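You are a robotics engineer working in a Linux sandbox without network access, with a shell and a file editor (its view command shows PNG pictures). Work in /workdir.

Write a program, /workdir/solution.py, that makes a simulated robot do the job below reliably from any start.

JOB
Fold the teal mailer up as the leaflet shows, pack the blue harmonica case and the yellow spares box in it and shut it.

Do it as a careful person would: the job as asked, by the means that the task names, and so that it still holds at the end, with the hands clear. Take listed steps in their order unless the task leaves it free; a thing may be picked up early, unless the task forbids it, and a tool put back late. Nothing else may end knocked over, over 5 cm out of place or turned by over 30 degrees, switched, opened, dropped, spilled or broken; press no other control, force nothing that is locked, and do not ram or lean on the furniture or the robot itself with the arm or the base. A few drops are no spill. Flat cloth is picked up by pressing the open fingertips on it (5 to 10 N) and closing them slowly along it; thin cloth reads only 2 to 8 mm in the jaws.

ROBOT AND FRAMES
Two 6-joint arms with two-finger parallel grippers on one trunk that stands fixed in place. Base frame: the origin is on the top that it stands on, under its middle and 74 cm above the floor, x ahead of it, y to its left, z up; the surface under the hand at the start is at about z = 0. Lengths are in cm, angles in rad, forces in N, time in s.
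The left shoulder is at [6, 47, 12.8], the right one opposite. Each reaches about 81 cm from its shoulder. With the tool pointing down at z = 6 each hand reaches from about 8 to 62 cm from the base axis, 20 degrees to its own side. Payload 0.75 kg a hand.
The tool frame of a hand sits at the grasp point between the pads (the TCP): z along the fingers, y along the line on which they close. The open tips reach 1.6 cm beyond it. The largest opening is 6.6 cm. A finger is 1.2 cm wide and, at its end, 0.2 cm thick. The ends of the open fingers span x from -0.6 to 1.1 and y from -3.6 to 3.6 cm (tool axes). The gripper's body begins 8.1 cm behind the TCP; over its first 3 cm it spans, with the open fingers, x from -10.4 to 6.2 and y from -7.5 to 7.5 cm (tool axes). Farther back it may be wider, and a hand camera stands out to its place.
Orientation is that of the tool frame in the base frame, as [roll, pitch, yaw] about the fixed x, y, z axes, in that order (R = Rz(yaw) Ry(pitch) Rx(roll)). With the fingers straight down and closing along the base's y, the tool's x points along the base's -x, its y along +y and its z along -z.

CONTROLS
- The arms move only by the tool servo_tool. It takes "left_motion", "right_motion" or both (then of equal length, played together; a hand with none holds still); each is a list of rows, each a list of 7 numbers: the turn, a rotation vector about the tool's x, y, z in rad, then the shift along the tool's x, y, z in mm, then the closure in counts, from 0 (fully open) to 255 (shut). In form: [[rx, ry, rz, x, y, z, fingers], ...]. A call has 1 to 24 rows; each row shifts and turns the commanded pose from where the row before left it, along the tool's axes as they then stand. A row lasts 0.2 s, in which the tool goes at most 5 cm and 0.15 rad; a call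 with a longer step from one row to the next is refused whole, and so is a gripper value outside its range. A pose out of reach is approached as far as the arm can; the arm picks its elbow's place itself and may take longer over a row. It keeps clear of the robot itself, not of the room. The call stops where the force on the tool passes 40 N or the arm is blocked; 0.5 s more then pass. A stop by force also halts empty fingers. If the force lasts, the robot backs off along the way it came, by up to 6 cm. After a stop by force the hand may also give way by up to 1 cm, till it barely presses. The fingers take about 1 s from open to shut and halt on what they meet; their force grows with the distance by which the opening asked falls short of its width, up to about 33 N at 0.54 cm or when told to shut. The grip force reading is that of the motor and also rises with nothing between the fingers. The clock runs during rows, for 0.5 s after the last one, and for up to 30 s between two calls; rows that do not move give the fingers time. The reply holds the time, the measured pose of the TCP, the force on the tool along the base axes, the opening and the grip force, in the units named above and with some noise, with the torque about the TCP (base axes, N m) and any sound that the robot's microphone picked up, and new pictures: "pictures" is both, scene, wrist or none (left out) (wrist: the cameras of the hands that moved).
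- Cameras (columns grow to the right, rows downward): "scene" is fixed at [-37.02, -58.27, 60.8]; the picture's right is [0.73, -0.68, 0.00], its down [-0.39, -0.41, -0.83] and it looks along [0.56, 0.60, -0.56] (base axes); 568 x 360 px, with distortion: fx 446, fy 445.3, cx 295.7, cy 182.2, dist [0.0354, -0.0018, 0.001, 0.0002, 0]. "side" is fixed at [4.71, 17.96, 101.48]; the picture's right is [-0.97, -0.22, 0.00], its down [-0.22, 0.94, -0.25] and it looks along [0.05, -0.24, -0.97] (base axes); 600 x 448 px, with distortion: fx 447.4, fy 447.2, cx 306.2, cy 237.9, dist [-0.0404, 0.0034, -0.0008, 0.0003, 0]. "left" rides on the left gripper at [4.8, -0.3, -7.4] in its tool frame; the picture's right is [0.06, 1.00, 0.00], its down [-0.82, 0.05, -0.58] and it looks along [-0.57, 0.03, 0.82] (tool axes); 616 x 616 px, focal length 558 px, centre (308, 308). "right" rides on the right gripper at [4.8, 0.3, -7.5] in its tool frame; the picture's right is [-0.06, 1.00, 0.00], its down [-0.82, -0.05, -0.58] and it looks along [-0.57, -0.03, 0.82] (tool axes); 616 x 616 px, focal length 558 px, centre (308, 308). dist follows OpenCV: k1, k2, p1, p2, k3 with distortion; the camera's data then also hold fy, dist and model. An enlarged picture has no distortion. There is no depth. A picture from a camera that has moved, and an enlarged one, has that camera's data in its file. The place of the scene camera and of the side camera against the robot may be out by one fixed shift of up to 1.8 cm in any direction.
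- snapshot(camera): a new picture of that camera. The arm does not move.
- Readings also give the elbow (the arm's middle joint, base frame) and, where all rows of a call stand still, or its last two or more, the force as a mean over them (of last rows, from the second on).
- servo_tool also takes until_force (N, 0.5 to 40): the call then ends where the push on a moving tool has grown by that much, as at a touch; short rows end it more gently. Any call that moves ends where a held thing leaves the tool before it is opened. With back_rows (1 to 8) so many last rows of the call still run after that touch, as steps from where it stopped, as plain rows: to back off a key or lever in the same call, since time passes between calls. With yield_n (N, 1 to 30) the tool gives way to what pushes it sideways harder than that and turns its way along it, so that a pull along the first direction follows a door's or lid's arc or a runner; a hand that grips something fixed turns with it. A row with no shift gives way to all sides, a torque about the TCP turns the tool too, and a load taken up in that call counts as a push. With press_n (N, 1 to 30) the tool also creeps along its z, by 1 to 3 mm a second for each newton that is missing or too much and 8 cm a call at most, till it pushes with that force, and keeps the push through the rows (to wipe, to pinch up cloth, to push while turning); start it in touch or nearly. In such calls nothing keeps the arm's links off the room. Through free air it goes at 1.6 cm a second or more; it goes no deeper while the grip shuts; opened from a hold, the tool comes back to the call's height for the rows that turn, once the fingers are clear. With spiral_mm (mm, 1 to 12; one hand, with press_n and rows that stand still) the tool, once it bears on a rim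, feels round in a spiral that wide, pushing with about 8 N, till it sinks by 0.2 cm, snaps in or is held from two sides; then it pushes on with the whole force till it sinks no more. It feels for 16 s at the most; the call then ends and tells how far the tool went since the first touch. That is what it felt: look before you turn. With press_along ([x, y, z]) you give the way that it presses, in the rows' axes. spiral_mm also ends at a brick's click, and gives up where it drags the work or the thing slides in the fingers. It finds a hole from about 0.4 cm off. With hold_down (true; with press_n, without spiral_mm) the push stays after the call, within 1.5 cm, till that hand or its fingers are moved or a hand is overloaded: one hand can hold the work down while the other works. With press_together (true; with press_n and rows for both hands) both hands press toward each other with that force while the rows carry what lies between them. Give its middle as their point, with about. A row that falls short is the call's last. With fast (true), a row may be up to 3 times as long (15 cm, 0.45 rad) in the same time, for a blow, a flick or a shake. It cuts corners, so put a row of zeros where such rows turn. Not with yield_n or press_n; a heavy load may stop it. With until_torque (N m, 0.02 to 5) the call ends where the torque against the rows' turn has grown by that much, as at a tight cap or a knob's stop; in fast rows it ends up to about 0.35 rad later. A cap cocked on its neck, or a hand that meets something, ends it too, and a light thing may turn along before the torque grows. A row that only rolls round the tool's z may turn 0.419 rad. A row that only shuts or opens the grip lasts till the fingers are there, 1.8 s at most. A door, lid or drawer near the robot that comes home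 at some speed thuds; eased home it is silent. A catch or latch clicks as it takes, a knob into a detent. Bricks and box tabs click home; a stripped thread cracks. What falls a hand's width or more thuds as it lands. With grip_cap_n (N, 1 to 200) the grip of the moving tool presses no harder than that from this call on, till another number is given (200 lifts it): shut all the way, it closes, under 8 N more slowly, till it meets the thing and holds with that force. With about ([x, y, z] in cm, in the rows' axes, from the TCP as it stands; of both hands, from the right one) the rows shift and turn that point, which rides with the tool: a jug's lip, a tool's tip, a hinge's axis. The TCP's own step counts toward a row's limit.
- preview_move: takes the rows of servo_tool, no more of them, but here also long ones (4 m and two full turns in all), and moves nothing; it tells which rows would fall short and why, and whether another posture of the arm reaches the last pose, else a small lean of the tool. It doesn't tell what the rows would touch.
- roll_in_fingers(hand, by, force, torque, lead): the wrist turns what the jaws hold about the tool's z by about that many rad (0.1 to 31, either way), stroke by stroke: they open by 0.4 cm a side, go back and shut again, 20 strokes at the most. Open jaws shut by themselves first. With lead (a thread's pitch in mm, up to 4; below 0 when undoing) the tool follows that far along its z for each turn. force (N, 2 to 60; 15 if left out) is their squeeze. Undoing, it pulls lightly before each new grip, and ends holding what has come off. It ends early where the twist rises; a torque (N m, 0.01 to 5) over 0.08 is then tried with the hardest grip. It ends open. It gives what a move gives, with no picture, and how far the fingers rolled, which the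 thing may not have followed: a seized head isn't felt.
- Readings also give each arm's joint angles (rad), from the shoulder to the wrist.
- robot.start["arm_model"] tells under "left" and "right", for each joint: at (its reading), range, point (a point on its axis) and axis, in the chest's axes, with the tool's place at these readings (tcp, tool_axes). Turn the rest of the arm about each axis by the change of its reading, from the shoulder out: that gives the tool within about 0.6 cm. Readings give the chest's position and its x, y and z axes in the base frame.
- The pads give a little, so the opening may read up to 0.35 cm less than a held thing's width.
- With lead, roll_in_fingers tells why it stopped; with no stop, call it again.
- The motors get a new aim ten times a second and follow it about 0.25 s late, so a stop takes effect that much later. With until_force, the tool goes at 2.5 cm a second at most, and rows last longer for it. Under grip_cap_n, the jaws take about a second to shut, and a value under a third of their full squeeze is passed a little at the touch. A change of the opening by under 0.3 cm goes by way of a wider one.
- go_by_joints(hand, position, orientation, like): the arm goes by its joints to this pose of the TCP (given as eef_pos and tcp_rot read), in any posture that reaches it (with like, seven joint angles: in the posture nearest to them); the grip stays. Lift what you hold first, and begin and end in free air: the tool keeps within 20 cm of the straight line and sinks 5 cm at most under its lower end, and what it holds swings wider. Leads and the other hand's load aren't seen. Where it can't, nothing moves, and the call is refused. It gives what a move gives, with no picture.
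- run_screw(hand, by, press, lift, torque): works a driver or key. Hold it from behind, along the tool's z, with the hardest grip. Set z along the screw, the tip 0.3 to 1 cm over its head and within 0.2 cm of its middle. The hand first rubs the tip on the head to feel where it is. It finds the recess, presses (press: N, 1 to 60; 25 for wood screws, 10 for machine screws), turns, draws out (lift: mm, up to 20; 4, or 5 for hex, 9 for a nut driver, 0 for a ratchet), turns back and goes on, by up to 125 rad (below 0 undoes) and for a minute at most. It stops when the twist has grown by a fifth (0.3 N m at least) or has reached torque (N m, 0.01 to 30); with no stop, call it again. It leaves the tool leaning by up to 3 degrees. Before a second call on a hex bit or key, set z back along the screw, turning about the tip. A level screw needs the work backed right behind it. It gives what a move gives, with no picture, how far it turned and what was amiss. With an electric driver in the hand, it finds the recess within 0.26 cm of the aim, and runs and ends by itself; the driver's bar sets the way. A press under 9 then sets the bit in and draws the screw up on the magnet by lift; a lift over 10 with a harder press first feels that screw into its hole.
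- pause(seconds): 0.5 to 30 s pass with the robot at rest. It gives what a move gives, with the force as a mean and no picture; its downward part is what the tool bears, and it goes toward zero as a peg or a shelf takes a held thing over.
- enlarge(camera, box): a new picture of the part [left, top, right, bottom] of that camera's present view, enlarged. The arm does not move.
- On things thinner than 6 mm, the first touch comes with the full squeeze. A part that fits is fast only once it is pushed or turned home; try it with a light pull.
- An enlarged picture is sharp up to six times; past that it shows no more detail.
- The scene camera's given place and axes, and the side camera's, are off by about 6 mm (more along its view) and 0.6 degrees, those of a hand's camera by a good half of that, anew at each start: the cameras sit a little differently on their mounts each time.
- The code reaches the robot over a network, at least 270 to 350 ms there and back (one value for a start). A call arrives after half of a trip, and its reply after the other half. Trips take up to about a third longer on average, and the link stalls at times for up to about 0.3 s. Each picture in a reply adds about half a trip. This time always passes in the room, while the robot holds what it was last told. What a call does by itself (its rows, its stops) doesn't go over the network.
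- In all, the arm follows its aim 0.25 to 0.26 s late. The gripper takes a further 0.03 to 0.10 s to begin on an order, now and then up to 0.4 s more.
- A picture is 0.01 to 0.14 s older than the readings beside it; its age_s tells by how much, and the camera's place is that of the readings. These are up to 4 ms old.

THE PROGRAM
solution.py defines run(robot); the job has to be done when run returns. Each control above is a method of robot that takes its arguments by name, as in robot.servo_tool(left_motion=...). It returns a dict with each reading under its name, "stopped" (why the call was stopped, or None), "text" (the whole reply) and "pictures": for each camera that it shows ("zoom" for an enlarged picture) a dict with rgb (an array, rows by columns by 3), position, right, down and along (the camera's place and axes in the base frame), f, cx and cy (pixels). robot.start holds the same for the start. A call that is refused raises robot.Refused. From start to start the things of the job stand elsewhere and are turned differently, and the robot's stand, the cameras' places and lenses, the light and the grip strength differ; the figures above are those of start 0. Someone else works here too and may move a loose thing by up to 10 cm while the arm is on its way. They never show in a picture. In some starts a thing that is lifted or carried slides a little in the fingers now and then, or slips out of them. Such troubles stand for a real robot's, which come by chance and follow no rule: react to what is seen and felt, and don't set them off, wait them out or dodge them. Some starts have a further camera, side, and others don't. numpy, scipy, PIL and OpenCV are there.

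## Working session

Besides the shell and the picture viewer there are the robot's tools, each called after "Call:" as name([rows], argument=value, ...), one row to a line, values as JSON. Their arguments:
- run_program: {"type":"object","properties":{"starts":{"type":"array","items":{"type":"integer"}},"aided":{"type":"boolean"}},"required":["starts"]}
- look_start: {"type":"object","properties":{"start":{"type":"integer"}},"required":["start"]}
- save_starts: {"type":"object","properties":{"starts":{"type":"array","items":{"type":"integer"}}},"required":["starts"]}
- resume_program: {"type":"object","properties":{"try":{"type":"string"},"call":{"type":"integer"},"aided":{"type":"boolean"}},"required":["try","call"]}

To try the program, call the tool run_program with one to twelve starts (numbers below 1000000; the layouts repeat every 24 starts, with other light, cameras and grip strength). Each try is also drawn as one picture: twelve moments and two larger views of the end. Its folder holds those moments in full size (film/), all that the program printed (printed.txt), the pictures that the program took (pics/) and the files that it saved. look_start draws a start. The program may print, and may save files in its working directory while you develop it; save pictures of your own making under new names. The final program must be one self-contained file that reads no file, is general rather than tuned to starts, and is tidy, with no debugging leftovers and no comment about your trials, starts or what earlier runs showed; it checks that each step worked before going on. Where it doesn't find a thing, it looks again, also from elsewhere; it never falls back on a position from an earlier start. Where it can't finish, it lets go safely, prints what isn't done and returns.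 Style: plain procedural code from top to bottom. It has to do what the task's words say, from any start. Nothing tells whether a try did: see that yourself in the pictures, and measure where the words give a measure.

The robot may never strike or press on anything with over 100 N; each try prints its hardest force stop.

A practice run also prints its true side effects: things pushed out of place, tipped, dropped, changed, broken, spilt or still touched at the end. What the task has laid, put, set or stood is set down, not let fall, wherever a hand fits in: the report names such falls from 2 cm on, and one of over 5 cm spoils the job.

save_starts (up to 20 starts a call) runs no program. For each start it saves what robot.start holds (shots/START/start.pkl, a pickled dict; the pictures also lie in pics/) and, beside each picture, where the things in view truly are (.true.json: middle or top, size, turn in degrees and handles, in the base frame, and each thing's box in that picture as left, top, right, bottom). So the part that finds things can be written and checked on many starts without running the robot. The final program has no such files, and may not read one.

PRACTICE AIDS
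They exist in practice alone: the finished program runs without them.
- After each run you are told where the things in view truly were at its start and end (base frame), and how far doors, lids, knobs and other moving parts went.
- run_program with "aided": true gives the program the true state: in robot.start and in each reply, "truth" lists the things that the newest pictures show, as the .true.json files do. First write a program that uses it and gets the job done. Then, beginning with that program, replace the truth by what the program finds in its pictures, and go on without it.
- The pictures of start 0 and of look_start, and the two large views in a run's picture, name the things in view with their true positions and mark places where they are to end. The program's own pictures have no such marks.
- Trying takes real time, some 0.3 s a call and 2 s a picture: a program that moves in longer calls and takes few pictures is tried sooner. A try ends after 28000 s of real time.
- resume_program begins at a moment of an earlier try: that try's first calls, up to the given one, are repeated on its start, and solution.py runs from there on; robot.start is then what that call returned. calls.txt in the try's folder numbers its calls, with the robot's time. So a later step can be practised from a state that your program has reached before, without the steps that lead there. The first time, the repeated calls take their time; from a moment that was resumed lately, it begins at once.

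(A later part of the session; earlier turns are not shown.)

```bash
cd /workdir && cat src/h_pack.py src/i_lid.py src/z_run.py
```

```text
# ---------------------------------------------------------------- packing

# Size, and where it goes in the mailer: u, and how far the tool tips forward there to stay clear of the lid.
GOODS = {'yellow spares box': (vec(16.8, 3.8, 1.8), 3.15, 22), 'blue harmonica case': (vec(17, 4, 2.8), -1.1, 0)}
CUBE = np.array([np.roll([(a, b, c) for a, b in oblong(-0.5, 0.5, -0.5, 0.5)], axis, 1)
                 for axis in range(3) for c in (-0.5, 0.5)]) + (0, 0, 0.5)


def colour_of(name, view):
    r, g, b = cv2.GaussianBlur(view['rgb'].astype(np.float32), (0, 0), 1).transpose(2, 0, 1)
    if name.startswith('yellow'):
        return (g - b > 0.42 * (g + b + 15)) & (r > g) & (r < 1.7 * g)
    return (b - r > 0.12 * (b + r + 15)) & (b > 1.15 * g)


def goods_faces(name, place):
    B, origin = box_frame(place)
    return list(origin + (0, 0, 0.35) + CUBE * GOODS[name][0] @ B.T)


def fit_goods(name, views, guesses):
    """The place (x, y, heading) at which the thing covers most of its colour, and how much that is, in square cm."""
    middle, rims, votes = vec(*guesses[0][:2], 1.5), card_rims(KNOWN), []
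    for view in views:
        hiding = [p for p, _, normal in rims if (normal @ (view['position'] - p[0])) * (normal @ (middle - p[0])) < 0]
        against = (0.2 + 0.8 * (view['teal'] | view['bare'])) * (1 - cover(view, KNOWN, hiding, 1))
        pixel = 2 * np.linalg.norm(view['position'] - middle) / view['f']
        weight = pixel ** 2 * (1 if view['camera'] in HANDS else 0.3)
        votes.append(weight * cv2.resize(np.where(colour_of(name, view), 1, -against), None, None, 0.5, 0.5, cv2.INTER_AREA))
    scale = vec(1, 1, 8)
    score = lambda x: sum(np.sum(vote * cover(view, KNOWN, goods_faces(name, x * scale), 2)) for view, vote in zip(views, votes))
    x, area = climb(score, max((guess / scale for guess in guesses), key=score), (2, 1, 0.5, 0.2, 0.1, 0.05))
    return x * scale, area


def search_goods(robot, name):
    """Look over the whole bench, with the left hand's camera from one side after the other."""
    for spot, azimuth in (((9, 22), 60), ((18, 15), 30), ((20, 0), 90)):
        travel(robot, 'left', aim_camera('left', vec(*spot, 0), lean(azimuth, 105, -45), 33))
        views = all_views(robot, BENCH)
        seen = sum(pixels_of(colour_of(name, view), project(view, KNOWN, BENCH + (0, 0, 2.5))[0]) for view in views)
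        crowd = ndimage.gaussian_filter(seen.reshape(len(set(BENCH[:, 0])), -1), 3, mode='constant')
        place, area = fit_goods(name, views, [BENCH[crowd.argmax()] + (0, 0, a) for a in range(0, 180, 15)])
        if area > 20:
            return place
    raise Failed(f'the {name} is not to be seen')


def goods_grip(name, place, tilt, along, up, opening):
    """The left hand across the thing, that far from its middle and tipped along its length.

    Near the arm's own foot the hand leans away as it rises, which keeps the elbow off the shelves."""
    B, origin = box_frame(place)
    R = turn_x(up * np.interp(place[1], (20, 26), (0, 0.042))) @ B @ lean(0, 90 - tilt, 0)
    return origin + B @ (along, 0, 0.4 + max(0.6, GOODS[name][0][2] - 1.6) + up) - 0.35 * R[:, 0], R, opening, np.zeros(3)


def pick_goods(robot, name, place):
    """Gives the tool's tilt on the thing, or None if it is not in the fingers.

    A thing too near the arm's own foot is only drawn away from it, by one end."""
    room = lambda grip: min(*clearances('left', [goods_grip(name, *grip, 5, OPEN)]), 1.6) - abs(grip[1] - 2) / 40
    for _ in range(4):
        place, tilt, along = max([(place + (0, 0, a), *way) for way in ((0, 0), (-12, 0), (12, 0), (-22, -5.5), (22, 5.5))
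                                  for a in (0, 180)], key=room)
        travel(robot, 'left', goods_grip(name, place, tilt, along, 5, OPEN))
        before, (place, area) = place, fit_goods(name, all_views(robot, np.vstack(goods_faces(name, place))), [place])
        if area < 15:
            return None
        if np.all(np.abs(place - before) < (1, 1, 8)):
            break
    grip = lambda up, opening: goods_grip(name, place, tilt, along, up, opening)
    move(robot, {'left': [grip(3, 6), grip(0, 6)]}, speed=6)
    settle(robot, 'left', within=0.2)
    move(robot, {'left': [grip(0, 0)] * 4})
    LAST['carrying'] = 1.4 < width('left') < 4.4 and not along
    lifting = [grip(5, 0), (vec(14, 17, 13), *grip(0, 0)[1:])]
    if LAST['carrying'] and move(robot, {'left': lifting}, speed=12) and width('left') > 1.4:
        return tilt
    LAST['carrying'] = False
    if along:
        move(robot, {'left': [shifted('left', (0, -4, 0.1))]}, speed=4)
    move(robot, {'left': [shifted('left', opening=5.5)] * 4 + [shifted('left', (0, 0, 5), 5.5)]})
    return None


def lies_inside(place):
    B, origin = box_frame()
    return np.all(np.abs((place - origin)[:2] @ B[:2, :2]) < (4.5, 2))


def stow_goods(robot, name, tilt):
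    (_, breadth, height), u, tip_over = GOODS[name]
    held_at = max(0.6, height - 1.6)
    down = CARD + held_at * cosd(tip_over) + breadth / 2 * sind(tip_over)
    inside = lambda u, z, a, opening=0: aim_at((u, 0, z), turn_y(-np.radians(a)) @ lean(90, 90 - tilt, 0), opening)
    if not move(robot, {'left': [aim_at((-5, 8, 13), lean(90, 90 - tilt, 0))]}, by_joints=True):
        return False
    look(robot)
    move(robot, {'left': [inside(-2.8, 11, 0)]})
    settle(robot, 'left', within=0.2)
    entry = -2.2 + 0.14 * tip_over, 7, tip_over
    if width('left') < 1.4 or not move(robot, {'left': [inside(*entry), inside(u - 0.4, down + 1.5, tip_over)]}, speed=6):
        return False
    settle(robot, 'left')
    move(robot, {'left': [inside(u, down, tip_over)]}, speed=3)
    settle(robot, 'left', within=0.3)
    move(robot, {'left': [inside(u - 0.01 * tip_over, down, tip_over, breadth + 0.6)] * 4})
    move(robot, {'left': [inside(*entry, breadth + 0.6), inside(-2.8, 10, 0, breadth + 0.6), inside(-2.8, 13, 0, OPEN)]}, speed=8)
    look(robot)
    B, origin = box_frame()
    place, area = fit_goods(name, LAST['views'], [origin + B @ (u, 0, 0) + (0, 0, KNOWN['place'][2] + 90)])
    return area > 10 and lies_inside(place)


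def pack_one(robot, name):
    for _ in range(6):
        place = search_goods(robot, name)
        if lies_inside(place):
            return
        tilt = pick_goods(robot, name, place)
        stowed = tilt is not None and stow_goods(robot, name, tilt)
        LAST['carrying'] = False
        if stowed:
            return
    raise Failed(f'the {name} does not get into the mailer')


def pack_goods(robot):
    for name in GOODS:
        pack_one(robot, name)


# ---------------------------------------------------------------- the lid

def wall_grip(hand, z, opening):
    s = SIDE[hand]
    return aim_at((-1.4 - 0.36 * z, 10 * s, z), turn_y(np.radians(-20)) @ lean(90 * s, 90, -90 * s), opening)


def hold_side_wall(robot, hand):
    approach(robot, lambda: {hand: wall_grip(hand, 9.5, 3.2)})
    settle(robot, hand, within=0.3)
    move(robot, {hand: [wall_grip(hand, 4, 3.2)]}, speed=8)
    settle(robot, hand, within=0.2)
    move(robot, {hand: [wall_grip(hand, 4, 0)] * 4})
    need(0.5 < width(hand) < 1.3, f'the {hand} wall is not in the fingers')


def release_side_wall(robot, hand):
    opened = shifted(hand, opening=3.2)
    move(robot, {hand: [opened] * 3 + [drawn_back(opened, 6)]})


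def tuck_grip(angle, opening=0.0):
    R, t = panel_frames({'tuck': angle})['tuck']
    return aim_at(t + R @ (TUCK_U + 3, 6.8, 0), R @ lean(90, 0, -90), opening)


def wing_grip(hand, angle, opening=0.0):
    s, (R, t) = SIDE[hand], panel_frames({hand + ' wing': angle})[hand + ' wing']
    slant = np.interp(angle, (50, 105), (34, 42))
    return aim_at(t + R @ (LID_U + 5.9, s * (LID_V + 4.6), 0), R @ lean(s * slant, 0, 90 * s), opening)


def crease(robot, hand, flap, grip):
    """Pinch a flap of the upright lid and bend it past square; it springs back about half the way."""
    for _ in range(3):
        start = int(KNOWN[flap])
        travel(robot, hand, drawn_back(grip(start, 5), 4.5))
        move(robot, {hand: [grip(start, 5)]}, speed=8)
        settle(robot, hand, within=0.3)
        move(robot, {hand: [grip(start)] * 5})
        if width(hand) > 0.1:
            move(robot, {hand: [grip(a) for a in (*range(start, 106, 5), *[106] * 6)]})
            move(robot, {hand: [grip(a) for a in range(100, 57, -6)]})
            KNOWN[flap] = 54
        opened = shifted(hand, opening=2.5)
        move(robot, {hand: [opened] * 3 + [drawn_back(opened, 5)]})
        look(robot, flap, 'lid')
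        if KNOWN[flap] > 35:
            return
    raise Failed(f'the {flap} does not take a crease')


def crease_lid_flaps(robot):
    travel(robot, 'left', drawn_back(tuck_grip(0, 5), 7))
    hold_side_wall(robot, 'right')
    slide(robot, ['right'], (24.5, -3, 0), 'lid')
    crease(robot, 'left', 'tuck', tuck_grip)
    crease(robot, 'left', 'left wing', lambda *figures: wing_grip('left', *figures))
    hold_side_wall(robot, 'left')
    release_side_wall(robot, 'right')
    crease(robot, 'right', 'right wing', lambda *figures: wing_grip('right', *figures))
    release_side_wall(robot, 'left')


def straddle(hand, lid, wing, above=0.0):
    """One fingertip on the outside of the wing, the other on the tuck flap, by which it draws the lid down."""
    s, folds = SIDE[hand], {'lid': lid, hand + ' wing': wing, 'tuck': 55 + lid / 2}
    on_wing = on_panel(hand + ' wing', folds, (LID_U + 7.6, s * (LID_V + 3), -0.2))
    span = on_panel('tuck', folds, (TUCK_U + 2.5, 0, -0.2 - above)) - on_wing
    span[1] = -2.3 * s
    y, outward = unit(span), vec(0, s, lid / 130)
    z = -unit(outward - y * (y @ outward))
    flip = -np.sign(np.cross(y, z)[0])
    R = np.column_stack([flip * np.cross(y, z), flip * y, z])
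    return aim_at(on_wing, R, min(OPEN, np.linalg.norm(span) - 0.2), finger=-flip)


def lead_wings_in(robot):
    both = lambda way, speed: move(robot, {hand: [straddle(hand, *step) for step in way] for hand in HANDS}, speed=speed)
    approach(robot, lambda: {hand: drawn_back(straddle(hand, KNOWN['lid'], 55, 1.5), 2.5) for hand in HANDS})
    settle(robot, *HANDS, within=0.3)
    start = int(KNOWN['lid'])
    both([(start, wing, 1.5) for wing in (55, 70, 85, 100)], 3)
    both([(lid, 102 if lid < 44 else 98) for lid in (*range(start, 58, 4), 58)], 3)
    both([(56, 72), (45, 72, 1.5)], 5)
    move(robot, {hand: [drawn_back(straddle(hand, 40, 72, 1.5), 4)] for hand in HANDS}, speed=5)
    KNOWN.update({'back': 90, 'lid': 25, 'left wing': 86, 'right wing': 86})
    look(robot, 'lid', 'tuck', 'left wing', 'right wing')
    need(KNOWN['lid'] > 12 and min(KNOWN['left wing'], KNOWN['right wing']) > 72, 'the wings are not inside')


def closing(angle, radius, slope, opening, force=0):
    """The left hand astride the lid's front edge, its rear fingertip at that angle and radius round the lid's hinge."""
    y = vec(cosd(slope), 0, sind(slope))
    z = vec(sind(slope) * cosd(22), -sind(22), -cosd(slope) * cosd(22))
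    flip = np.sign(np.cross(y, z)[1])
    R = np.column_stack([flip * np.cross(y, z), flip * y, z])
    point = (HALF_U - radius * sind(angle), 0, WALL + CARD / 2 + radius * cosd(angle))
    return aim_at(point, R, opening, (0, 0, -force), flip)


def shut_lid(robot):
    """With the right hand behind the mailer, one left finger leads the tuck flap in and the other presses the lid."""
    backing = lambda u: aim_at((u, 0, 6), lean(-45, 40, 30))
    approach(robot, lambda: {'right': backing(8.5), 'left': closing(5, 14, 0, 6)}, 'lid')
    settle(robot, *HANDS, within=0.3)
    move(robot, {'right': [backing(6.3)]}, speed=3)
    tipping = [(8, 9.7, 0, 6), (22, 9.7, 0, 6), (35, 9.6, 10, 6)]
    leading = [(38, 9, 30, 5.3), (40, 8.3, 38, 5), (49, 7.6, 38, 5), (60, 7.1, 38, 5)]
    pressing = [(68, 8, 30, 5.3), (72, 8.3, 15, 6), *[(a, 8.7, 15, 6) for a in (78, 84, 90)], *[(90, 8.7, 15, 6, 7)] * 8]
    squaring = [(90, 8.7, 15, opening, 7) for opening in (5, 4, 3.3, 2.8, 2.8, 2.8, 2.8, 4.5, 4.5)]
    for stretch in (tipping, leading, pressing, squaring):
        move(robot, {'left': [closing(*step) for step in stretch]}, speed=3)
    move(robot, {'left': [shifted('left'), drawn_back(ARM['left']['aim'], 6)]}, speed=6)
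    move(robot, {'right': [backing(8)]}, speed=6)
    KNOWN.update({'lid': 88, 'tuck': 90})
    for hand in HANDS:
        park(robot, hand)
    look(robot, 'lid', 'tuck', 'left wing', 'right wing')
    need(KNOWN['lid'] > 82 and KNOWN['tuck'] > 75, 'the lid does not stay shut')


# ---------------------------------------------------------------- the job

STEPS = [('find the mailer', find_mailer),
         ('square the blank up', square_up),
         ('raise the back wall', raise_back_wall),
         ('raise the front wall', raise_front_wall),
         ('build the left wall', build_left_wall),
         ('build the right wall', build_right_wall),
         ('pack the goods', pack_goods),
         ("crease the lid's flaps", crease_lid_flaps),
         ('lead the wings in', lead_wings_in),
         ('shut the lid', shut_lid)]


def let_go(robot):
    for hand in HANDS:
        opened = shifted(hand, opening=min(OPEN, width(hand) + 2))
        move(robot, {hand: [opened] * 4 + [drawn_back(opened, 6)]}, speed=6, grip_cap_n=200)
    for hand in HANDS:
        park(robot, hand)


def run(robot):
    wake(robot)
    for done, (_, step) in enumerate(STEPS):
        try:
            step(robot)
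        except (Failed, robot.Refused) as trouble:
            print(f'Stopped: {trouble}. Not done:', ', '.join(what for what, _ in STEPS[done:]))
            let_go(robot)
            return
    print('The mailer is folded, packed and shut.')
```

```bash
cd /workdir && cat src/d_way.py src/e_see.py src/f_start.py
```

```text
# ---------------------------------------------------------------- free ways

KEEP_OUT = np.array([[(-8, 14, -9), (28, 38, 3.2)],       # where the tray with the goods may stand
                     [(17, 32, -9), (52, 58, 15)],        # the bench's left end
                     [(17, -90, -9), (52, -49, 6)]])      # the bench's right end
SHELVES = 51.5                                            # the y at which an elbow meets the shelves on the left


def shell(x, y, back, step=1.3):
    """Points on the faces of a block, in tool axes from the fingertips."""
    grid = np.stack(np.meshgrid(*[np.linspace(a, b, 2 + int((b - a) / step)) for a, b in (x, y, back)],
                                indexing='ij'), -1)
    outside = np.ones(grid.shape[:3], bool)
    outside[1:-1, 1:-1, 1:-1] = False
    return grid[outside] * [1, 1, -1]


GRIPPER = np.vstack([shell((-2.3, 2.3), (-7.5, 7.5), (9.2, 11.3)), shell((4.1, 6.2), (-1.5, 1.5), (8.7, 10.5)),
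                     shell((-11.7, -6.5), (-2.2, 2.2), (11.2, 15.3), 2), shell((-6, -3), (-2.2, 2.2), (11.5, 13), 2),
                     shell((-4, 2.5), (-3.5, 3.5), (12, 23), 2.5)])
FINGER = np.array([(x, y, -back) for back, thick in ((0, 0.15), (1.3, 0.7), (2.7, 1.3), (4, 1.85), (5.5, 2.4), (7, 2.6))
                   for x in (-0.2 - 0.35 * back, 0.85 + 0.28 * back) for y in (0, thick)])


def hand_points(hand, q, opening):
    tip, R, joints, axes = forward(hand, q)
    finger = FINGER + [0, opening / 2, 0]
    ring = [3.3 * (cosd(a) * axes[2] + sind(a) * np.cross(axes[2], axes[3])) for a in range(0, 360, 60)]
    forearm = (np.linspace(joints[2], joints[3], 10)[:, None] + ring).reshape(-1, 3)
    return np.vstack([tip + np.vstack([finger, finger * [1, -1, 1], GRIPPER]) @ R.T, forearm])


def gaps_to_card(points):
    B, origin = box_frame()
    points, gaps = (points - origin) @ B, np.full(len(points), 4.0)
    for name, (R, t) in panel_frames({}).items():
        close = np.flatnonzero(np.abs((points - t) @ R[:, 2]) < 4)
        local, edges = (points[close] - t) @ R, HULLS[name]
        beside = np.max(local[:, :2] @ edges[:, :2].T + edges[:, 2], axis=1, initial=0)
        gaps[close] = np.minimum(gaps[close], np.hypot(beside, local[:, 2]))
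    return gaps


def clearances(hand, aims):
    """For each aim, how near the hand comes to the card, the room, the other arm or the end of a joint."""
    joints = np.array([inverse(hand, *aim[:2]) for aim in aims])
    P = np.vstack([hand_points(hand, q, aim[2]) for q, aim in zip(joints, aims)])
    x, y, z = P.T
    other = ARM[OTHER[hand]]
    gaps = np.min([
        z, gaps_to_card(P),
        np.hypot(x + 0.27 * np.maximum(z - 8, 0), y) - np.where(z < 10, 6, 3.5),
        np.hypot(x - 6, np.abs(y) - 47) - np.where(z < 3, 11, np.where(z < 20, 7.5, -9)),
        np.max([y - 19, z - 27, 40 + 0.55 * z - x], axis=0),
        *[np.maximum(low - P, P - high).max(axis=1) for low, high in KEEP_OUT],
        cKDTree(hand_points(OTHER[hand], other['q'], other['aim'][2])).query(P, distance_upper_bound=6)[0] - 1.5,
    ], axis=0).reshape(len(aims), -1).min(axis=1)
    tips, _, points, _ = map(np.array, zip(*[forward(hand, q) for q in joints]))
    short = np.linalg.norm(tips - [aim[0] for aim in aims], axis=1)
    return np.min([gaps, SHELVES - points[:, 2, 1], 15 * np.minimum(joints - LOW, HIGH - joints).min(axis=1),
                   12 * (joints[:, 4] - 0.1), 12 * (2.85 - joints[:, 2]), 4 - 20 * short], axis=0)


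def toll(gaps):
    return 1 + 1000 * np.exp(-3 * np.maximum(gaps, -0.5))


def free_way(hand, goal):
    """The cheapest way over a net of poses round both ends; nearness to anything makes a stretch dear."""
    start = (*ARM[hand]['aim'][:3], np.zeros(3))
    B, s = box_frame()[0], SIDE[hand]
    turning = between(hand, start, inverse(hand, *start[:2]), goal, True)
    near = [B @ d for d in ((0, 0, 4), (0, 5 * s, 2), (-4, 0, 3))]
    far = [B @ d for d in ((0, 0, 10), (0, 9 * s, 6), (-6, 0, 11), (-5, 7 * s, 11), (0, 15 * s, 9), (5, 9 * s, 12),
                           (-3, 3 * s, 19))]
    poses = []
    for end in (start, goal):
        poses += [(end[0] + d, *end[1:]) for d in near + [-7 * end[1][:, 2]]]
        poses += [(end[0] + d, turning(t)[1], *end[2:]) for d in far for t in (0, 0.5, 1)]
    poses = [start, goal] + [pose for pose, gap in zip(poses, clearances(hand, poses)) if gap > 0.6]
    joints, tips = np.array([inverse(hand, *pose[:2]) for pose in poses]), np.array([pose[0] for pose in poses])
    lengths = 1 + np.linalg.norm(tips[:, None] - tips, axis=2) + 10 * np.abs(joints[:, None] - joints)[..., 3:].max(axis=2)
    costs, known = lengths.copy(), set()
    while True:
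        after, route = dijkstra(costs, indices=1, return_predecessors=True)[1], [0]
        while route[-1] != 1:
            route.append(after[route[-1]])
        fresh = [leg for leg in zip(route, route[1:]) if leg not in known]
        if not fresh:
            return [poses[k] for k in route[1:]]
        a, b = fresh[-(len(known) % 2)]
        path = between(hand, poses[a], joints[a], poses[b], True)
        shares = np.linspace(0, 1, 2 + int(lengths[a, b] / 1.6), endpoint=False)
        costs[a, b] = costs[b, a] = lengths[a, b] * toll(clearances(hand, [path(t + shares[1] / 2) for t in shares])).mean()
        known.add((a, b))


def travel(robot, hand, goal):
    if np.any(ARM[hand]['aim'][3]):
        move(robot, {hand: [shifted(hand), shifted(hand, (0, 0, 1.5))]}, speed=4)
    for _ in range(2):
        if move(robot, {hand: free_way(hand, goal)}, speed=20, by_joints=True):
            if np.linalg.norm(hand_pose(hand)[0] - goal[0]) < 1.3:
                return learn_sag(hand)
            take_over(hand, goal[2])


# ---------------------------------------------------------------- seeing

def rim(outline, step=0.5):
    """Points along an outline, and the outward direction at each."""
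    corners = np.array(outline, float)
    sense = np.sign(cv2.contourArea(corners.astype(np.float32), True))
    points, outward = [], []
    for a, b in zip(corners, np.roll(corners, -1, axis=0)):
        n = 1 + int(np.linalg.norm(b - a) / step)
        points += list(np.linspace(a, b, n, endpoint=False))
        outward += [sense * unit([b[1] - a[1], a[0] - b[0]])] * n
    return np.array(points), np.array(outward)


RIMS = {name: rim(panel[3]) for name, panel in PANELS.items()}
IS_CUT = np.concatenate([np.min([np.max((points + 0.15 * outward) @ edges[:, :2].T + edges[:, 2], axis=1)
                                 for edges in HULLS.values()], axis=0) > 0.01 for points, outward in RIMS.values()])
MOUNT = {hand: (np.array([4.8, -0.28 * s, -9.12]), Rotation.from_euler('ZYZ', [176.6 * s, 35.1, -90], True).as_matrix())
         for hand, s in SIDE.items()}
PAD = rim([(-0.15, -0.05), (0.85, -0.05), (2.71, -5.55), (-1.12, -5.55)], 0.1)
CAMERAS = {}
SHRINK = 3


def axes_of(picture):
    return np.column_stack([picture['right'], picture['down'], picture['along']])


def view_of(camera, picture):
    """A picture sorted into the card's teal, its thin brown cut edges and the bare bench; the grey arms count as none."""
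    r, g, b = cv2.GaussianBlur(picture['rgb'].astype(np.float32), (0, 0), 1).transpose(2, 0, 1)
    green, warmth = (g - r) / (g + r + 15), (r - b) / (r + b + 60)
    teal = (green > 0.09) & (b > 0.6 * g) & (b < 1.25 * g)
    wood = (r > 1.08 * g) & (r < 1.4 * g) & (r > b + 45) & (r < 2.8 * b)
    warm, bright = (np.median(warmth[wood]), np.median(r[wood])) if wood.mean() > 0.02 else (0.24, 220)
    bare = (warmth > 0.75 * warm) & (r > 1.06 * g) | (r > max(0.95 * bright, 150)) & ~teal
    broad = 25 if camera in HANDS else 9
    filled = cv2.morphologyEx(green, cv2.MORPH_CLOSE, np.ones((broad, broad)))
    cuts = cv2.GaussianBlur(((filled > 0.15) & (green < 0.5 * filled)).astype(np.float32), (0, 0), broad / 2.5)
    view = dict(picture, camera=camera, axes=axes_of(picture), teal=teal, bare=bare, cuts=np.minimum(3 * cuts, 1),
                votes=cv2.resize(teal.astype(np.float32) - bare, None, None, 1 / SHRINK, 1 / SHRINK, cv2.INTER_AREA))
    if camera in HANDS and 'q' not in view:
        place, axes = MOUNT[camera]
        R = view['axes'] @ axes.T
        view['q'] = inverse(camera, view['position'] - R @ place, R, read_joints(camera), AS_READ)
    return view


def project(view, known, points):
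    """Pixels of the points, and how many pixels a cm is wide at each."""
    camera, pivot, axes, behind = view['camera'], view['position'], view['axes'], 0
    if camera in HANDS:
        pivot, R = forward(camera, view['q'], known[camera + ' arm'])[:2]
        axes, behind = R @ MOUNT[camera][1], MOUNT[camera][0] @ MOUNT[camera][1]
    error = known[camera + ' camera']
    local = (points - pivot) @ (axes @ turn(error[3:])) - behind - error[:3]
    scale = view['f'] / np.where(local[:, 2] > 1, local[:, 2], np.nan)
    return local[:, :2] * scale[:, None] + [view['cx'] - 0.5, view['cy'] - 0.5], scale


def take_view(robot, camera, points):
    """A new picture; of a fixed camera only the part round those points, enlarged."""
    if camera in HANDS:
        return view_of(camera, robot.snapshot(camera=camera)['pictures'][camera])
    pixels = project(CAMERAS[camera], KNOWN, points)[0]
    whole = np.array(CAMERAS[camera]['rgb'].shape[1::-1])
    size = whole * np.clip(((np.ptp(pixels, axis=0) + 50) / whole).max(), 0.2, 0.95)
    corner = np.clip((pixels.min(axis=0) + pixels.max(axis=0) - size) / 2, 0, whole - size)
    box = [int(x) for x in (*corner, *(corner + size))]
    return view_of(camera, robot.enlarge(camera=camera, box=box)['pictures']['zoom'])


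def card_rims(known):
    """For each panel its rim points, their outward directions and its normal, in the base frame."""
    B, origin = box_frame(known['place'])
    return [(origin + B @ t + RIMS[name][0] @ (B @ R[:, :2]).T, RIMS[name][1] @ (B @ R[:, :2]).T, B @ R[:, 2])
            for name, (R, t) in panel_frames(known).items()]


def near_faces(view, rims):
    return [points + CARD / 2 * np.sign(normal @ (view['position'] - points[0])) * normal for points, _, normal in rims]


def cover(view, known, faces, shrink):
    """The pixels that those faces would cover."""
    mask = np.zeros(np.round(np.array(view['teal'].shape) / shrink).astype(int), np.uint8)
    pixels = (project(view, known, np.vstack(faces))[0] + 0.5) / shrink - 0.5
    for face in np.split(pixels, np.cumsum([len(face) for face in faces])):
        face = face[np.isfinite(face[:, 0])]
        if len(face):
            cv2.fillPoly(mask, [np.round(16 * face).astype(np.int32)], 1, shift=4)
    return mask


def card_votes(views, known):
    """The teal, less the bare bench, that the card would cover in those views, in square cm, and the cut edges it meets."""
    rims, total = card_rims(known), 0
    cut = np.vstack([points for points, _, _ in rims])[IS_CUT]
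    for view in views:
        pixel = SHRINK * np.linalg.norm(view['position'] - box_frame()[1]) / view['f']
        total += pixel ** 2 * np.sum(view['votes'] * cover(view, known, near_faces(view, rims), SHRINK))
        total += np.sum(pixels_of(view['cuts'], project(view, known, cut)[0]))
    return total


def varied(spreads, x):
    """What is known, with each figure named in `spreads` changed by x times its spread."""
    known = dict(KNOWN)
    for (key, spread), part in zip(spreads.items(), np.split(x, np.cumsum([np.size(s) for s in spreads.values()]))):
        known[key] = known[key] + spread * part.reshape(np.shape(spread))
    return known


def climb(score, x, steps, ways=None):
    """Change x along one way at a time (by default one figure), by ever smaller steps, while the score rises."""
    best, ways = score(x), np.eye(len(x)) if ways is None else ways
    for step in steps:
        rising = True
        while rising:
            rising = False
            for change in np.vstack([ways, -ways]) * step:
                value = score(x + change)
                if value > best:
                    x, best, rising = x + change, value, True
    return x, best


def pixels_of(image, pixels, outside=0):
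    x, y = np.moveaxis(np.nan_to_num(pixels, nan=-9), -1, 0)
    return ndimage.map_coordinates(np.asarray(image, np.float32), [y, x], order=1, cval=outside)


def match_edges(view, known, reach):
    """Pair the rim points on the card's outline with the nearest edge from teal to bare bench."""
    rims = card_rims(known)
    faces = near_faces(view, rims)
    points, outward = np.vstack(faces), np.vstack([r[1] for r in rims])
    pixels, scale = project(view, known, points)
    along = project(view, known, points + 0.1 * np.vstack([np.cross(r[1], r[2]) for r in rims]))[0] - pixels
    across = along[:, ::-1] * [1, -1] / np.linalg.norm(along, axis=1)[:, None]
    across *= np.sign(np.sum((project(view, known, points + 0.1 * outward)[0] - pixels) * across, axis=1))[:, None]
    index = np.flatnonzero(np.isfinite(across[:, 0]))
    line = lambda cm, more=0: pixels[index, None] + (scale[index, None] * cm + more)[..., None] * across[index, None]
    inside = pixels_of(cover(view, known, faces, 1), line(np.array([-0.3, 0.4, 0.8])))
    index = index[(inside[:, 0] > 0.5) & (inside[:, 1:] < 0.5).all(axis=1)]
    offsets = np.arange(-reach, reach, 0.02)
    teal = pixels_of(view['teal'], line(offsets)) > 0.5
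    edge = teal[:, :-1] & ~teal[:, 1:] & (pixels_of(view['bare'], line(offsets[1:] + 0.3, 4)) > 0.5) \
        & (pixels_of(view['teal'], line(offsets[1:] - 0.2, -2)) > 0.5)
    nearest = np.where(edge, np.abs(offsets[1:]), 99).argmin(axis=1)
    found = edge.any(axis=1)
    return index[found], line(offsets[nearest, None] + 0.01)[found, 0], (across / scale[:, None])[index[found]]


def edge_misses(views, matches, known):
    rims = card_rims(known)
    return np.nan_to_num(np.concatenate([
        np.sum((project(view, known, np.vstack(near_faces(view, rims))[index])[0] - seen) * across, axis=1)
        for view, (index, seen, across) in zip(views, matches)]))


def fit_edges(views, spreads, x, reaches):
    """Draw the card's outline onto the edges in the views. Gives the length of outline that fits."""
    for reach in reaches:
        matches = [match_edges(view, varied(spreads, x), reach) for view in views]
        misses = edge_misses(views, matches, varied(spreads, x))
        slopes = np.column_stack([(edge_misses(views, matches, varied(spreads, x + dx)) - misses) / 1e-4
                                  for dx in 1e-4 * np.eye(len(x))])
        step = np.zeros(len(x))
        for _ in range(5):
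            weighted = slopes.T * 8 / (1 + ((misses + slopes @ step) / (0.25 * reach)) ** 2) ** 2
            step = -np.linalg.solve(weighted @ slopes + np.eye(len(x)), weighted @ misses + x)
        x = x + step
    KNOWN.update(varied(spreads, x))
    return 0.5 * np.sum(np.abs(misses + slopes @ step) < 0.15), 0.5 * len(misses)


def fit_fingers(hand, views):
    """Where the hand's camera sits on its mount, from the dark outline of the open fingers."""
    light = cv2.GaussianBlur(np.mean([np.log(view['rgb'][..., 1] + 10.) for view in views], axis=0), (0, 0), 1.5)
    place, axes = MOUNT[hand]

    def light_at(shift, gap):
        x, z = (PAD[0] + gap * PAD[1])[PAD[0][:, 1] > -5.4].T
        local = (np.vstack([np.c_[x, 0 * x + y, z] for y in (OPEN / 2, -OPEN / 2)]) - place) @ axes - shift
        return pixels_of(light, views[0]['f'] * local[:, :2] / local[:, 2:] + views[0]['cx'] - 0.5, np.nan)

    shift = np.zeros(3)
    for gap in (0.6, 0.25, 0.1, 0.04):
        contrast = lambda x: sum(np.nanmean(np.minimum(light_at(x, g) - light_at(x, -g), 0.8)) for g in (gap, gap / 2))
        shift = climb(contrast, shift, (gap / 2, gap / 4))[0]
    KNOWN[hand + ' camera'] = np.r_[shift, 0, 0, 0]


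def all_views(robot, points):
    return [take_view(robot, camera, points) for camera in CAMERAS]


def card_points():
    return np.vstack([points for points, _, _ in card_rims(KNOWN)])


def fit_card(views, folds):
    spreads = {'place': vec(2, 2, 5), **dict.fromkeys(folds, 12.)}
    score = lambda x: card_votes(views, varied(spreads, x)) - np.minimum(2 * x * x, 8 + np.abs(x)).sum()
    ways = np.eye(3 + len(folds))
    starts = sorted((np.array(list(np.ndindex(7, 7, 5))) - (3, 3, 2)) * (2, 2, 3) @ ways[:3], key=score)[-5:]
    x = max((climb(score, x, (1, 0.5), ways[:3])[0] for x in starts), key=score)
    for name, way in zip(folds, ways[3:]):
        x = max([x] + [x + way * (a - KNOWN[name]) / 12 for a in range(-40, 170, 8)], key=score)
    buckling = [0, 0, 0] + [{'back': -1, 'lid': 1.4}.get(name, 0) for name in folds]
    KNOWN.update(varied(spreads, climb(score, x, (1, 0.5, 0.25, 0.12), np.vstack([ways, buckling]))[0]))
    spreads.update({name: 4. if name in folds else 1.5 for name in PANELS if KNOWN[name] or name in folds})
    fitting, seen = fit_edges(views, spreads, np.zeros(2 + len(spreads)), (1.2, 0.8, 0.5, 0.4, 0.4))
    return fitting > max(20, 0.42 * seen)


def watching(hand):
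    return aim_at((0, 23 * SIDE[hand], 9), lean(90 * SIDE[hand], 60, 0), OPEN)


def look(robot, *folds):
    """Find the mailer's place anew, and the angles of the creases named; if need be, with the free hands out of the way."""
    before = dict(KNOWN)
    LAST['views'] = all_views(robot, card_points())
    if fit_card(LAST['views'], folds):
        return
    KNOWN.update(before)
    free = {hand: ARM[hand]['aim'] for hand in HANDS
            if ARM[hand]['aim'][0][2] > 2 and abs(width(hand) - ARM[hand]['aim'][2]) < 0.12}
    for hand in free:
        travel(robot, hand, drawn_back(watching(hand), 5))
    LAST['views'] = all_views(robot, BENCH)
    need(fit_card(LAST['views'], folds), 'the mailer is not to be seen clearly')
    for hand, aim in free.items():
        travel(robot, hand, aim)


def approach(robot, goals, *folds):
    """Bring hands to their goals at the loose mailer, and again if it has been moved meanwhile."""
    for _ in range(4):
        for hand, goal in goals().items():
            travel(robot, hand, goal)
        before = KNOWN['place']
        look(robot, *folds)
        if np.all(np.abs(KNOWN['place'] - before) < (1, 1, 5)):
            return move(robot, {hand: [goal] for hand, goal in goals().items()})
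    raise Failed('the mailer does not stay where it is')


def wake(robot):
    LAST.update(robot.start)
    KNOWN.update(dict.fromkeys(PANELS, 0.0), place=np.zeros(3))
    for camera, picture in robot.start['pictures'].items():
        CAMERAS[camera] = dict(picture, camera=camera, axes=axes_of(picture))
        KNOWN[camera + ' camera'] = np.zeros(6)
    for hand in HANDS:
        KNOWN[hand + ' arm'] = AS_READ
        ARM[hand]['sag'] = np.zeros(6)
        take_over(hand, OPEN)


# ---------------------------------------------------------------- finding the blank

# Views from which each arm's errors show best: spot on the blank, lean of the tool, distance of the camera.
SURVEY = {'right': [((7, -13), (-180, 40, -90), 32), ((13, -10), (-75, 90, 30), 32), ((7, 13), (-135, 70, 30), 26),
                    ((7, -13), (0, 50, 150), 20), ((7, 13), (-30, 50, 150), 32), ((22, 0), (-105, 30, 180), 32)],
          'left': [((13, 10), (90, 30, -150), 32), ((7, -13), (75, 40, 120), 32), ((7, 13), (45, 40, 90), 32),
                   ((7, 13), (75, 70, -60), 26), ((7, 13), (135, 50, -90), 32), ((7, 13), (90, 70, 30), 32)]}
BENCH = np.array([(x, y, 0.) for x in range(-8, 40) for y in range(-46, 46)])


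def aim_camera(hand, point, R, distance):
    place, axes = MOUNT[hand]
    return point - R @ (place + distance * axes[:, 2]), R, OPEN, np.zeros(3)


def park(robot, hand):
    s = SIDE[hand]
    travel(robot, hand, (vec(27, 28 * s - 9, 19), lean(90 * s, 80, 0), OPEN, np.zeros(3)))


def search_blank(views):
    """Try the flat blank, turned every way, on the teal that the views show on the bench."""
    teal = sum(pixels_of(view['teal'], project(view, KNOWN, BENCH)[0]) for view in views) > 0.5
    if teal.sum() < 200:
        return False
    KNOWN['place'] = np.median(BENCH[teal], axis=0)
    spreads = {'place': vec(4, 4, 12)}
    tries = [climb(lambda x: card_votes(views, varied(spreads, x)), vec(-1.5 * cosd(a), -1.5 * sind(a), a / 12),
                   (1, 0.5, 0.25)) for a in range(-180, 180, 30)]
    x, area = max(tries, key=lambda found: found[1])
    KNOWN.update(varied(spreads, x))
    return area > 400


def calibrate(views):
    """Fit the arms' and the cameras' errors together with the flat blank's place."""
    for hand in HANDS:
        fit_fingers(hand, [view for view in views if view['camera'] == hand])
    spreads = {'place': vec(3, 3, 3), **{hand + ' arm': np.repeat((0.025, 0.25), (6, 3)) for hand in HANDS}}
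    close = [view for view in views if view['camera'] in HANDS]
    x = climb(lambda x: card_votes(close, varied(spreads, x)) - 5 * x @ x, np.zeros(21), (1, 0.5, 0.25))[0]
    spreads.update({camera + ' camera': np.repeat((0.1, 0.006) if camera in HANDS else (1.3, 0.01), 3) for camera in CAMERAS})
    fitting, seen = fit_edges(views, spreads, np.r_[x, np.zeros(6 * len(CAMERAS))], (4, 3, 2, 2, 1.5, 1, 0.7, 0.5, 0.4, 0.4))
    return fitting > max(400, 0.85 * seen)


def find_mailer(robot):
    fixed = [camera for camera in CAMERAS if camera not in HANDS]
    for attempt in range(3):
        KNOWN.update({key: 0 * value for key, value in KNOWN.items()})
        for hand in HANDS:
            park(robot, hand)
        if not search_blank([take_view(robot, camera, BENCH) for camera in (CAMERAS if attempt else fixed)]):
            continue
        views = []
        for hand, survey in SURVEY.items():
            B, origin = box_frame()
            for spot, leaning, distance in survey:
                aim = aim_camera(hand, origin + B @ vec(*spot, 0), lean(*leaning), distance)
                if clearances(hand, [aim])[0] > 2:
                    travel(robot, hand, aim)
                    views.append(take_view(robot, hand, None))
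            park(robot, hand)
        if calibrate(views + all_views(robot, card_points())):
            return
    raise Failed('the flat mailer is not to be seen clearly')
```

```bash
cd /workdir && cat dev/harness.py mk.sh seg.sh sum.sh mark.py dev/ed.py pic.py; ls runs | tail -20
```

```text
# ---- development harness
import pickle, copy, sys, traceback, time
np.set_printoptions(precision=2, suppress=True, linewidth=200)
TRUTH={}; LOG=[]; DEV={}
TN={'back wall':'back','front wall':'front','lid':'lid','tuck flap':'tuck'}
for s_ in HANDS:
    for a_,b_ in (('back ear',)*2,('front ear',)*2,('lid wing','wing'),('outer wall','outer'),('wall top','top'),('inner wall','inner')): TN[f'{s_} {a_}']=f'{s_} {b_}'
SHORT=lambda n:''.join(w[0] for w in n.split()).upper()
f1=lambda v,d=1:' '.join(f'{x:.{d}f}' for x in v)
def true_state():
    k={n:TRUTH['teal mailer '+a]['now'] for a,n in TN.items() if 'teal mailer '+a in TRUTH}
    if 'teal mailer' in TRUTH: t=TRUTH['teal mailer']; k['place']=vec(*t['centre'][:2],t['yaw']+90.); k['tilt']=(t['tilt'] or 0,t['centre'][2])
    for n in GOODS:
        if n in TRUTH: k[n]=vec(*TRUTH[n]['centre'],TRUTH[n]['yaw'],TRUTH[n]['tilt'] or 0)
    return k
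def where():
    st=[fr for fr in traceback.extract_stack() if fr.name not in ('play','move','<listcomp>','<dictcomp>','<lambda>','call','where','run','main','<module>','look','wrapped') and fr.filename==where.__code__.co_filename]
    return '/'.join(fr.name for fr in st[-2:])+f':{st[-1].lineno}' if st else ''
def slim(v):
    v={k:x for k,x in v.items() if k not in ('teal','bare','votes','cuts')}
    v['rgb']=cv2.imencode('.jpg',v['rgb'],[cv2.IMWRITE_JPEG_QUALITY,95,cv2.IMWRITE_JPEG_SAMPLING_FACTOR,cv2.IMWRITE_JPEG_SAMPLING_FACTOR_444])[1]; return v
class Logged:
    def __init__(s,robot,n=0): s.r=robot; s.start=robot.start; s.Refused=robot.Refused; s.n=n
    def __getattr__(s,name):
        f=getattr(s.r,name)
        def call(**kw):
            DEV['tag']=tag=where(); s.n+=1
            peek=PEEK and name=='servo_tool' and 'find_mailer' not in tag and 'park' not in tag and 'settle' not in tag and 'bear' not in tag and not DEV.get('dry')
            try: r=f(**kw,**({'pictures':'scene'} if peek else {}))
            except s.Refused as e: print(s.n,tag,'REFUSED',e); raise
            if r.get('pictures') and not peek:
                TRUTH.update({t['name']:t for t in r.get('truth',[])}); return r
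            TRUTH.clear(); news=''
            if peek:
                TRUTH.update({t['name']:t for t in r.pop('truth',[])}); r['pictures']={}; old=DEV.setdefault('true',{})
                for k,v in true_state().items():
                    lim={'place':(.3,.3,1.5),'tilt':(1.5,.25)}.get(k,(.3,.3,.3,4,4) if k in GOODS else 3.5)
                    if k in old and np.any(np.abs(np.subtract(v,old[k]))>lim): news+=f" {SHORT(k) if k in PANELS else k[:5]}:{f1(np.atleast_1d(v),0 if k in PANELS else 1)}"; old[k]=v
                    old.setdefault(k,v)
            LAST.update(r)
            LOG.append(dict(n=s.n,tag=tag,r=r,known=dict(KNOWN),arm=copy.deepcopy(ARM),kw=kw))
            line=f"{s.n} t={r.get('clock')} {tag}"; B,c=box_frame(KNOWN.get('place',(0,0,0)))
            for h in HANDS:
                if h+'_motion' in kw or kw.get('hand')==h:
                    p,R=hand_pose(h); e=B.T@(p-ARM[h]['aim'][0]); p=B.T@(p+0.3*R[:,0]-c)
                    line+=f" | {h[0]} {f1(p,1)} e {f1(e*10,0)} F {f1(r[h+'_ft_force'],0)} w {r[h+'_width']:.2f}"
            line+=(' >>'+news if news else '')+' '+' '.join(l for l in r['text'].split('\n') if not l.startswith(('left_','right_','chest','clock','stops so far','left joints','right joints')))
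            if not DEV.get('quiet'): print(line.replace(' (the readings are from after the stop); the commanded pose is now the measured one','').replace('the force on the tool passed its limit at','force'))
            return r
        return call
def watch(name,report):
    f=globals()[name]
    def wrapped(*a):
        before=dict(KNOWN); out=f(*a); T=true_state(); tag=where()
        LOG.append(dict(fit=name,tag=tag,before=before,after=dict(KNOWN),truth=T,out=out,aims={h:ARM[h]['aim'] for h in HANDS},args=[[slim(v) for v in x] if isinstance(x,list) and isinstance(x[0],dict) else x for x in a]))
        print(f'SEE{len(LOG)-1}',tag,report(a,out,T,before)); return out
    globals()[name]=wrapped
def card_report(a,out,T,before):
    s=('' if out else 'BAD ')+f"[{f1(KNOWN['place'])}] d {f1(KNOWN['place']-before['place'])}"+(f" err {f1(KNOWN['place']-T['place'])}" if 'place' in T else '')+f" fit {f1(DEV['fit'],0)}"
    if 'tilt' in T and (T['tilt'][0] or T['tilt'][1]>0.25): s+=f" TILT{T['tilt']}"
    for n in PANELS:
        if len(a)>1 and n in a[1] or n in T and abs(T[n]-KNOWN[n])>6 and not n.endswith(('top','inner')): s+=f" {SHORT(n)}={KNOWN[n]:.0f}/{T.get(n,np.nan):.0f}"
    if len(a)==1: s+=''.join(f"\n  CAL {h} {KNOWN[h+' arm']*np.repeat((57.3,1),(6,3))} {KNOWN[h+' camera']*np.repeat((1,57.3),3)}" for h in HANDS)
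    return s
def goods_report(a,out,T,before):
    t=T.get(a[0]); s=f"{a[0][:6]} [{f1(out[0])}] area {out[1]:.0f}"
    if t is not None:
        s+=f" err {f1(out[0][:2]-t[:2])} {(out[0][2]-t[3]+90)%180-90:.0f} z {t[2]} tilt {t[4]}"
        if 'place' in T: B,o=box_frame(T['place']); s+=f" inbox {f1((t[:3]-o)@B)}"
    return s
def _fit_edges(*a,f=fit_edges): DEV['fit']=f(*a); return DEV['fit']
fit_edges=_fit_edges
watch('fit_card',card_report); watch('calibrate',card_report); watch('fit_goods',goods_report)
def run(robot):
    robot=Logged(robot); first=0
    if RESUME:
        marks=pickle.load(open('/workdir/dev/marks.pkl','rb'))
        e=min(marks,key=lambda e:np.abs(np.subtract(e['joints'],[robot.start[h+'_joint angles'] for h in HANDS])).sum()+abs(e['clock']-robot.start['clock'])/500); print('resumed',e['run'],e['mark'])
        for k,v in e['state'].items(): globals()[k].update(v)
        LAST.update(robot.start); robot.n=e['n']; LOG.append(e); first=[f.__name__ for _,f in STEPS].index(e['mark'])+1
    else:
        wake(robot)
        if NOSIDE: CAMERAS.pop('side',None)
    try:
        for _,f in STEPS[first:]:
            f(robot)
            LOG.append(dict(mark=f.__name__,n=robot.n,state=copy.deepcopy({k:globals()[k] for k in ('ARM','KNOWN','CAMERAS')})))
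            print(f'=== mark {f.__name__} at call {robot.n}')
            if f.__name__==UNTIL: break
    except Exception as e: print('FAILED',e); traceback.print_exc(file=sys.stdout)
    finally:
        if not DEV.get('dry'): pickle.dump(LOG,open('log.pkl','wb')); print('\n'*3000)
#!/bin/bash
# usage: [UNTIL=step] [NOSIDE=1] [PEEK=0] mk.sh [mark run...]
cd /workdir; (cat src/*.py dev/harness.py; if [ -n "$1" ]; then echo "RESUME=1"; else echo "RESUME=None"; fi; echo "UNTIL='$UNTIL'; NOSIDE=${NOSIDE:-0}; PEEK=${PEEK:-1}"; [ -n "$EXTRA" ] && cat $EXTRA) > solution.py
[ -n "$2" ] && python3 mark.py "$@"; python3 -c "compile(open('solution.py').read(),'s','exec')"
#!/bin/bash
# usage: seg.sh run from to -> log between those call numbers, without quiet travels and settles
awk -v a=$2 -v b=$3 '/^[0-9]+ /{n=$1} n>=a && n<=b && NF' /workdir/runs/$1/printed.txt | grep -vE "${SKIP:-(/settle|/travel|/bear_down|/anchor):.* w [0-9.]* *$|^[0-9]+ t=[0-9.]+ [^ ]* *$|^  |^Trace|^<run}" | sed -E 's/ t=[0-9.]+//; s/(raise|build)_(back|front|left|right)_wall\///; s/ [a-z_]+\/([a-z_]+:)/ \1/' | cut -c1-${W:-200}
#!/bin/bash
# usage: sum.sh batch -> per try: marks reached and anything unusual
for d in /workdir/runs/$1_*; do echo "# $(basename $d) $(grep -c '=== mark' $d/printed.txt) steps"; grep -E "FAILED|REFUSED|stopped|out of reach|Error|thud|leant|BAD" $d/printed.txt | sed -E 's/ t=[0-9.]+//; s/(raise|build)_(back|front|left|right)_wall\///; s/ \| [lr] .* w [0-9.]+//; s/approached as far as the arm can: row [0-9]+//; s/; the commanded.*//' | cut -c1-${W:-170} | head -${N:-6}; done
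"""mark.py mark run... : registers those moments for resuming, prints their call numbers"""
import pickle,sys,os
f='/workdir/dev/marks.pkl'; M=pickle.load(open(f,'rb')) if os.path.exists(f) else []
for run0 in sys.argv[2:]:
    run=run0.split('@')[0]
    L=pickle.load(open(f'/workdir/runs/{run}/log.pkl','rb'))
    if '@' in run0:
        k=[i for i,e in enumerate(L) if 'r' in e and e['n']==int(run0.split('@')[1])][0]; e=L[k]; k+=1
        L.insert(k,dict(mark=sys.argv[1],n=e['n'],state=dict(ARM=e['arm'],KNOWN=e['known'],CAMERAS=[m for m in L if 'mark' in m][0]['state']['CAMERAS'])))
    else: k=[i for i,e in enumerate(L) if e.get('mark')==sys.argv[1]][-1]
    r=[e['r'] for e in L[:k] if 'r' in e][-1]
    M=[m for m in M if (m['run'],m['mark'])!=(run,sys.argv[1])][-19:]+[dict(L[k],run=run,clock=r['clock'],joints=[r[h+'_joint angles'] for h in ('left','right')])]
    print(run,L[k]['n'])
pickle.dump(M,open(f,'wb'))
def sub(f,*pairs):
    s=open(f).read()
    for a,b in pairs:
        assert a in s,(f,a); s=s.replace(a,b)
    open(f,'w').write(s)
def redef(f,name,text):
    import re
    s=open(f).read(); m=re.search(r'^def '+name+r'\(.*?(?=^\n\n\S|\Z)',s,re.S|re.M); assert m,name
    open(f,'w').write(s[:m.start()]+text.strip('\n')+'\n'+s[m.end():] if text else s[:m.start()]+s[m.end():].lstrip('\n'))
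import sys,os,re,glob
sys.path.insert(0,'/workdir'); from mont import mont
# usage: pic.py cols width run:call[,call] ...
fs=[]
for a in sys.argv[3:]:
    run,ns=a.split(':'); d=f'/workdir/runs/{run}'; pics=sorted(f for f in glob.glob(d+'/pics/*.png') if not os.path.basename(f).startswith('000'))
    calls=[l for l in open(d+'/calls.txt') if re.match(r'\s*\d+',l)]
    k=0; idx={}
    import pickle
    tags={e['n']:e for e in pickle.load(open(d+'/log.pkl','rb')) if 'r' in e}
    for l in calls:
        n=int(re.match(r'\s*(\d+)',l)[1])
        if n<min(tags): continue
        t=tags.get(n,{}).get('tag','')
        if 'snapshot' in l or 'enlarge' in l or 'servo_tool' in l and not any(w in t for w in ('find_mailer','park','settle','bear')): idx[n]=k; k+=1
    fs+=[pics[idx[int(n)]+len(pics)-k] for n in ns.split(',')]
mont(fs,'/workdir/v/a.png',int(sys.argv[1]),int(sys.argv[2]))
047_start37
047_start43
047_start45
047_start46
047_start47
048_start30
049_start30
050_start30
051_start26
051_start31
051_start33
051_start34
051_start35
051_start39
051_start40
051_start42
051_start44
051_start49
051_start56
051_start67
```

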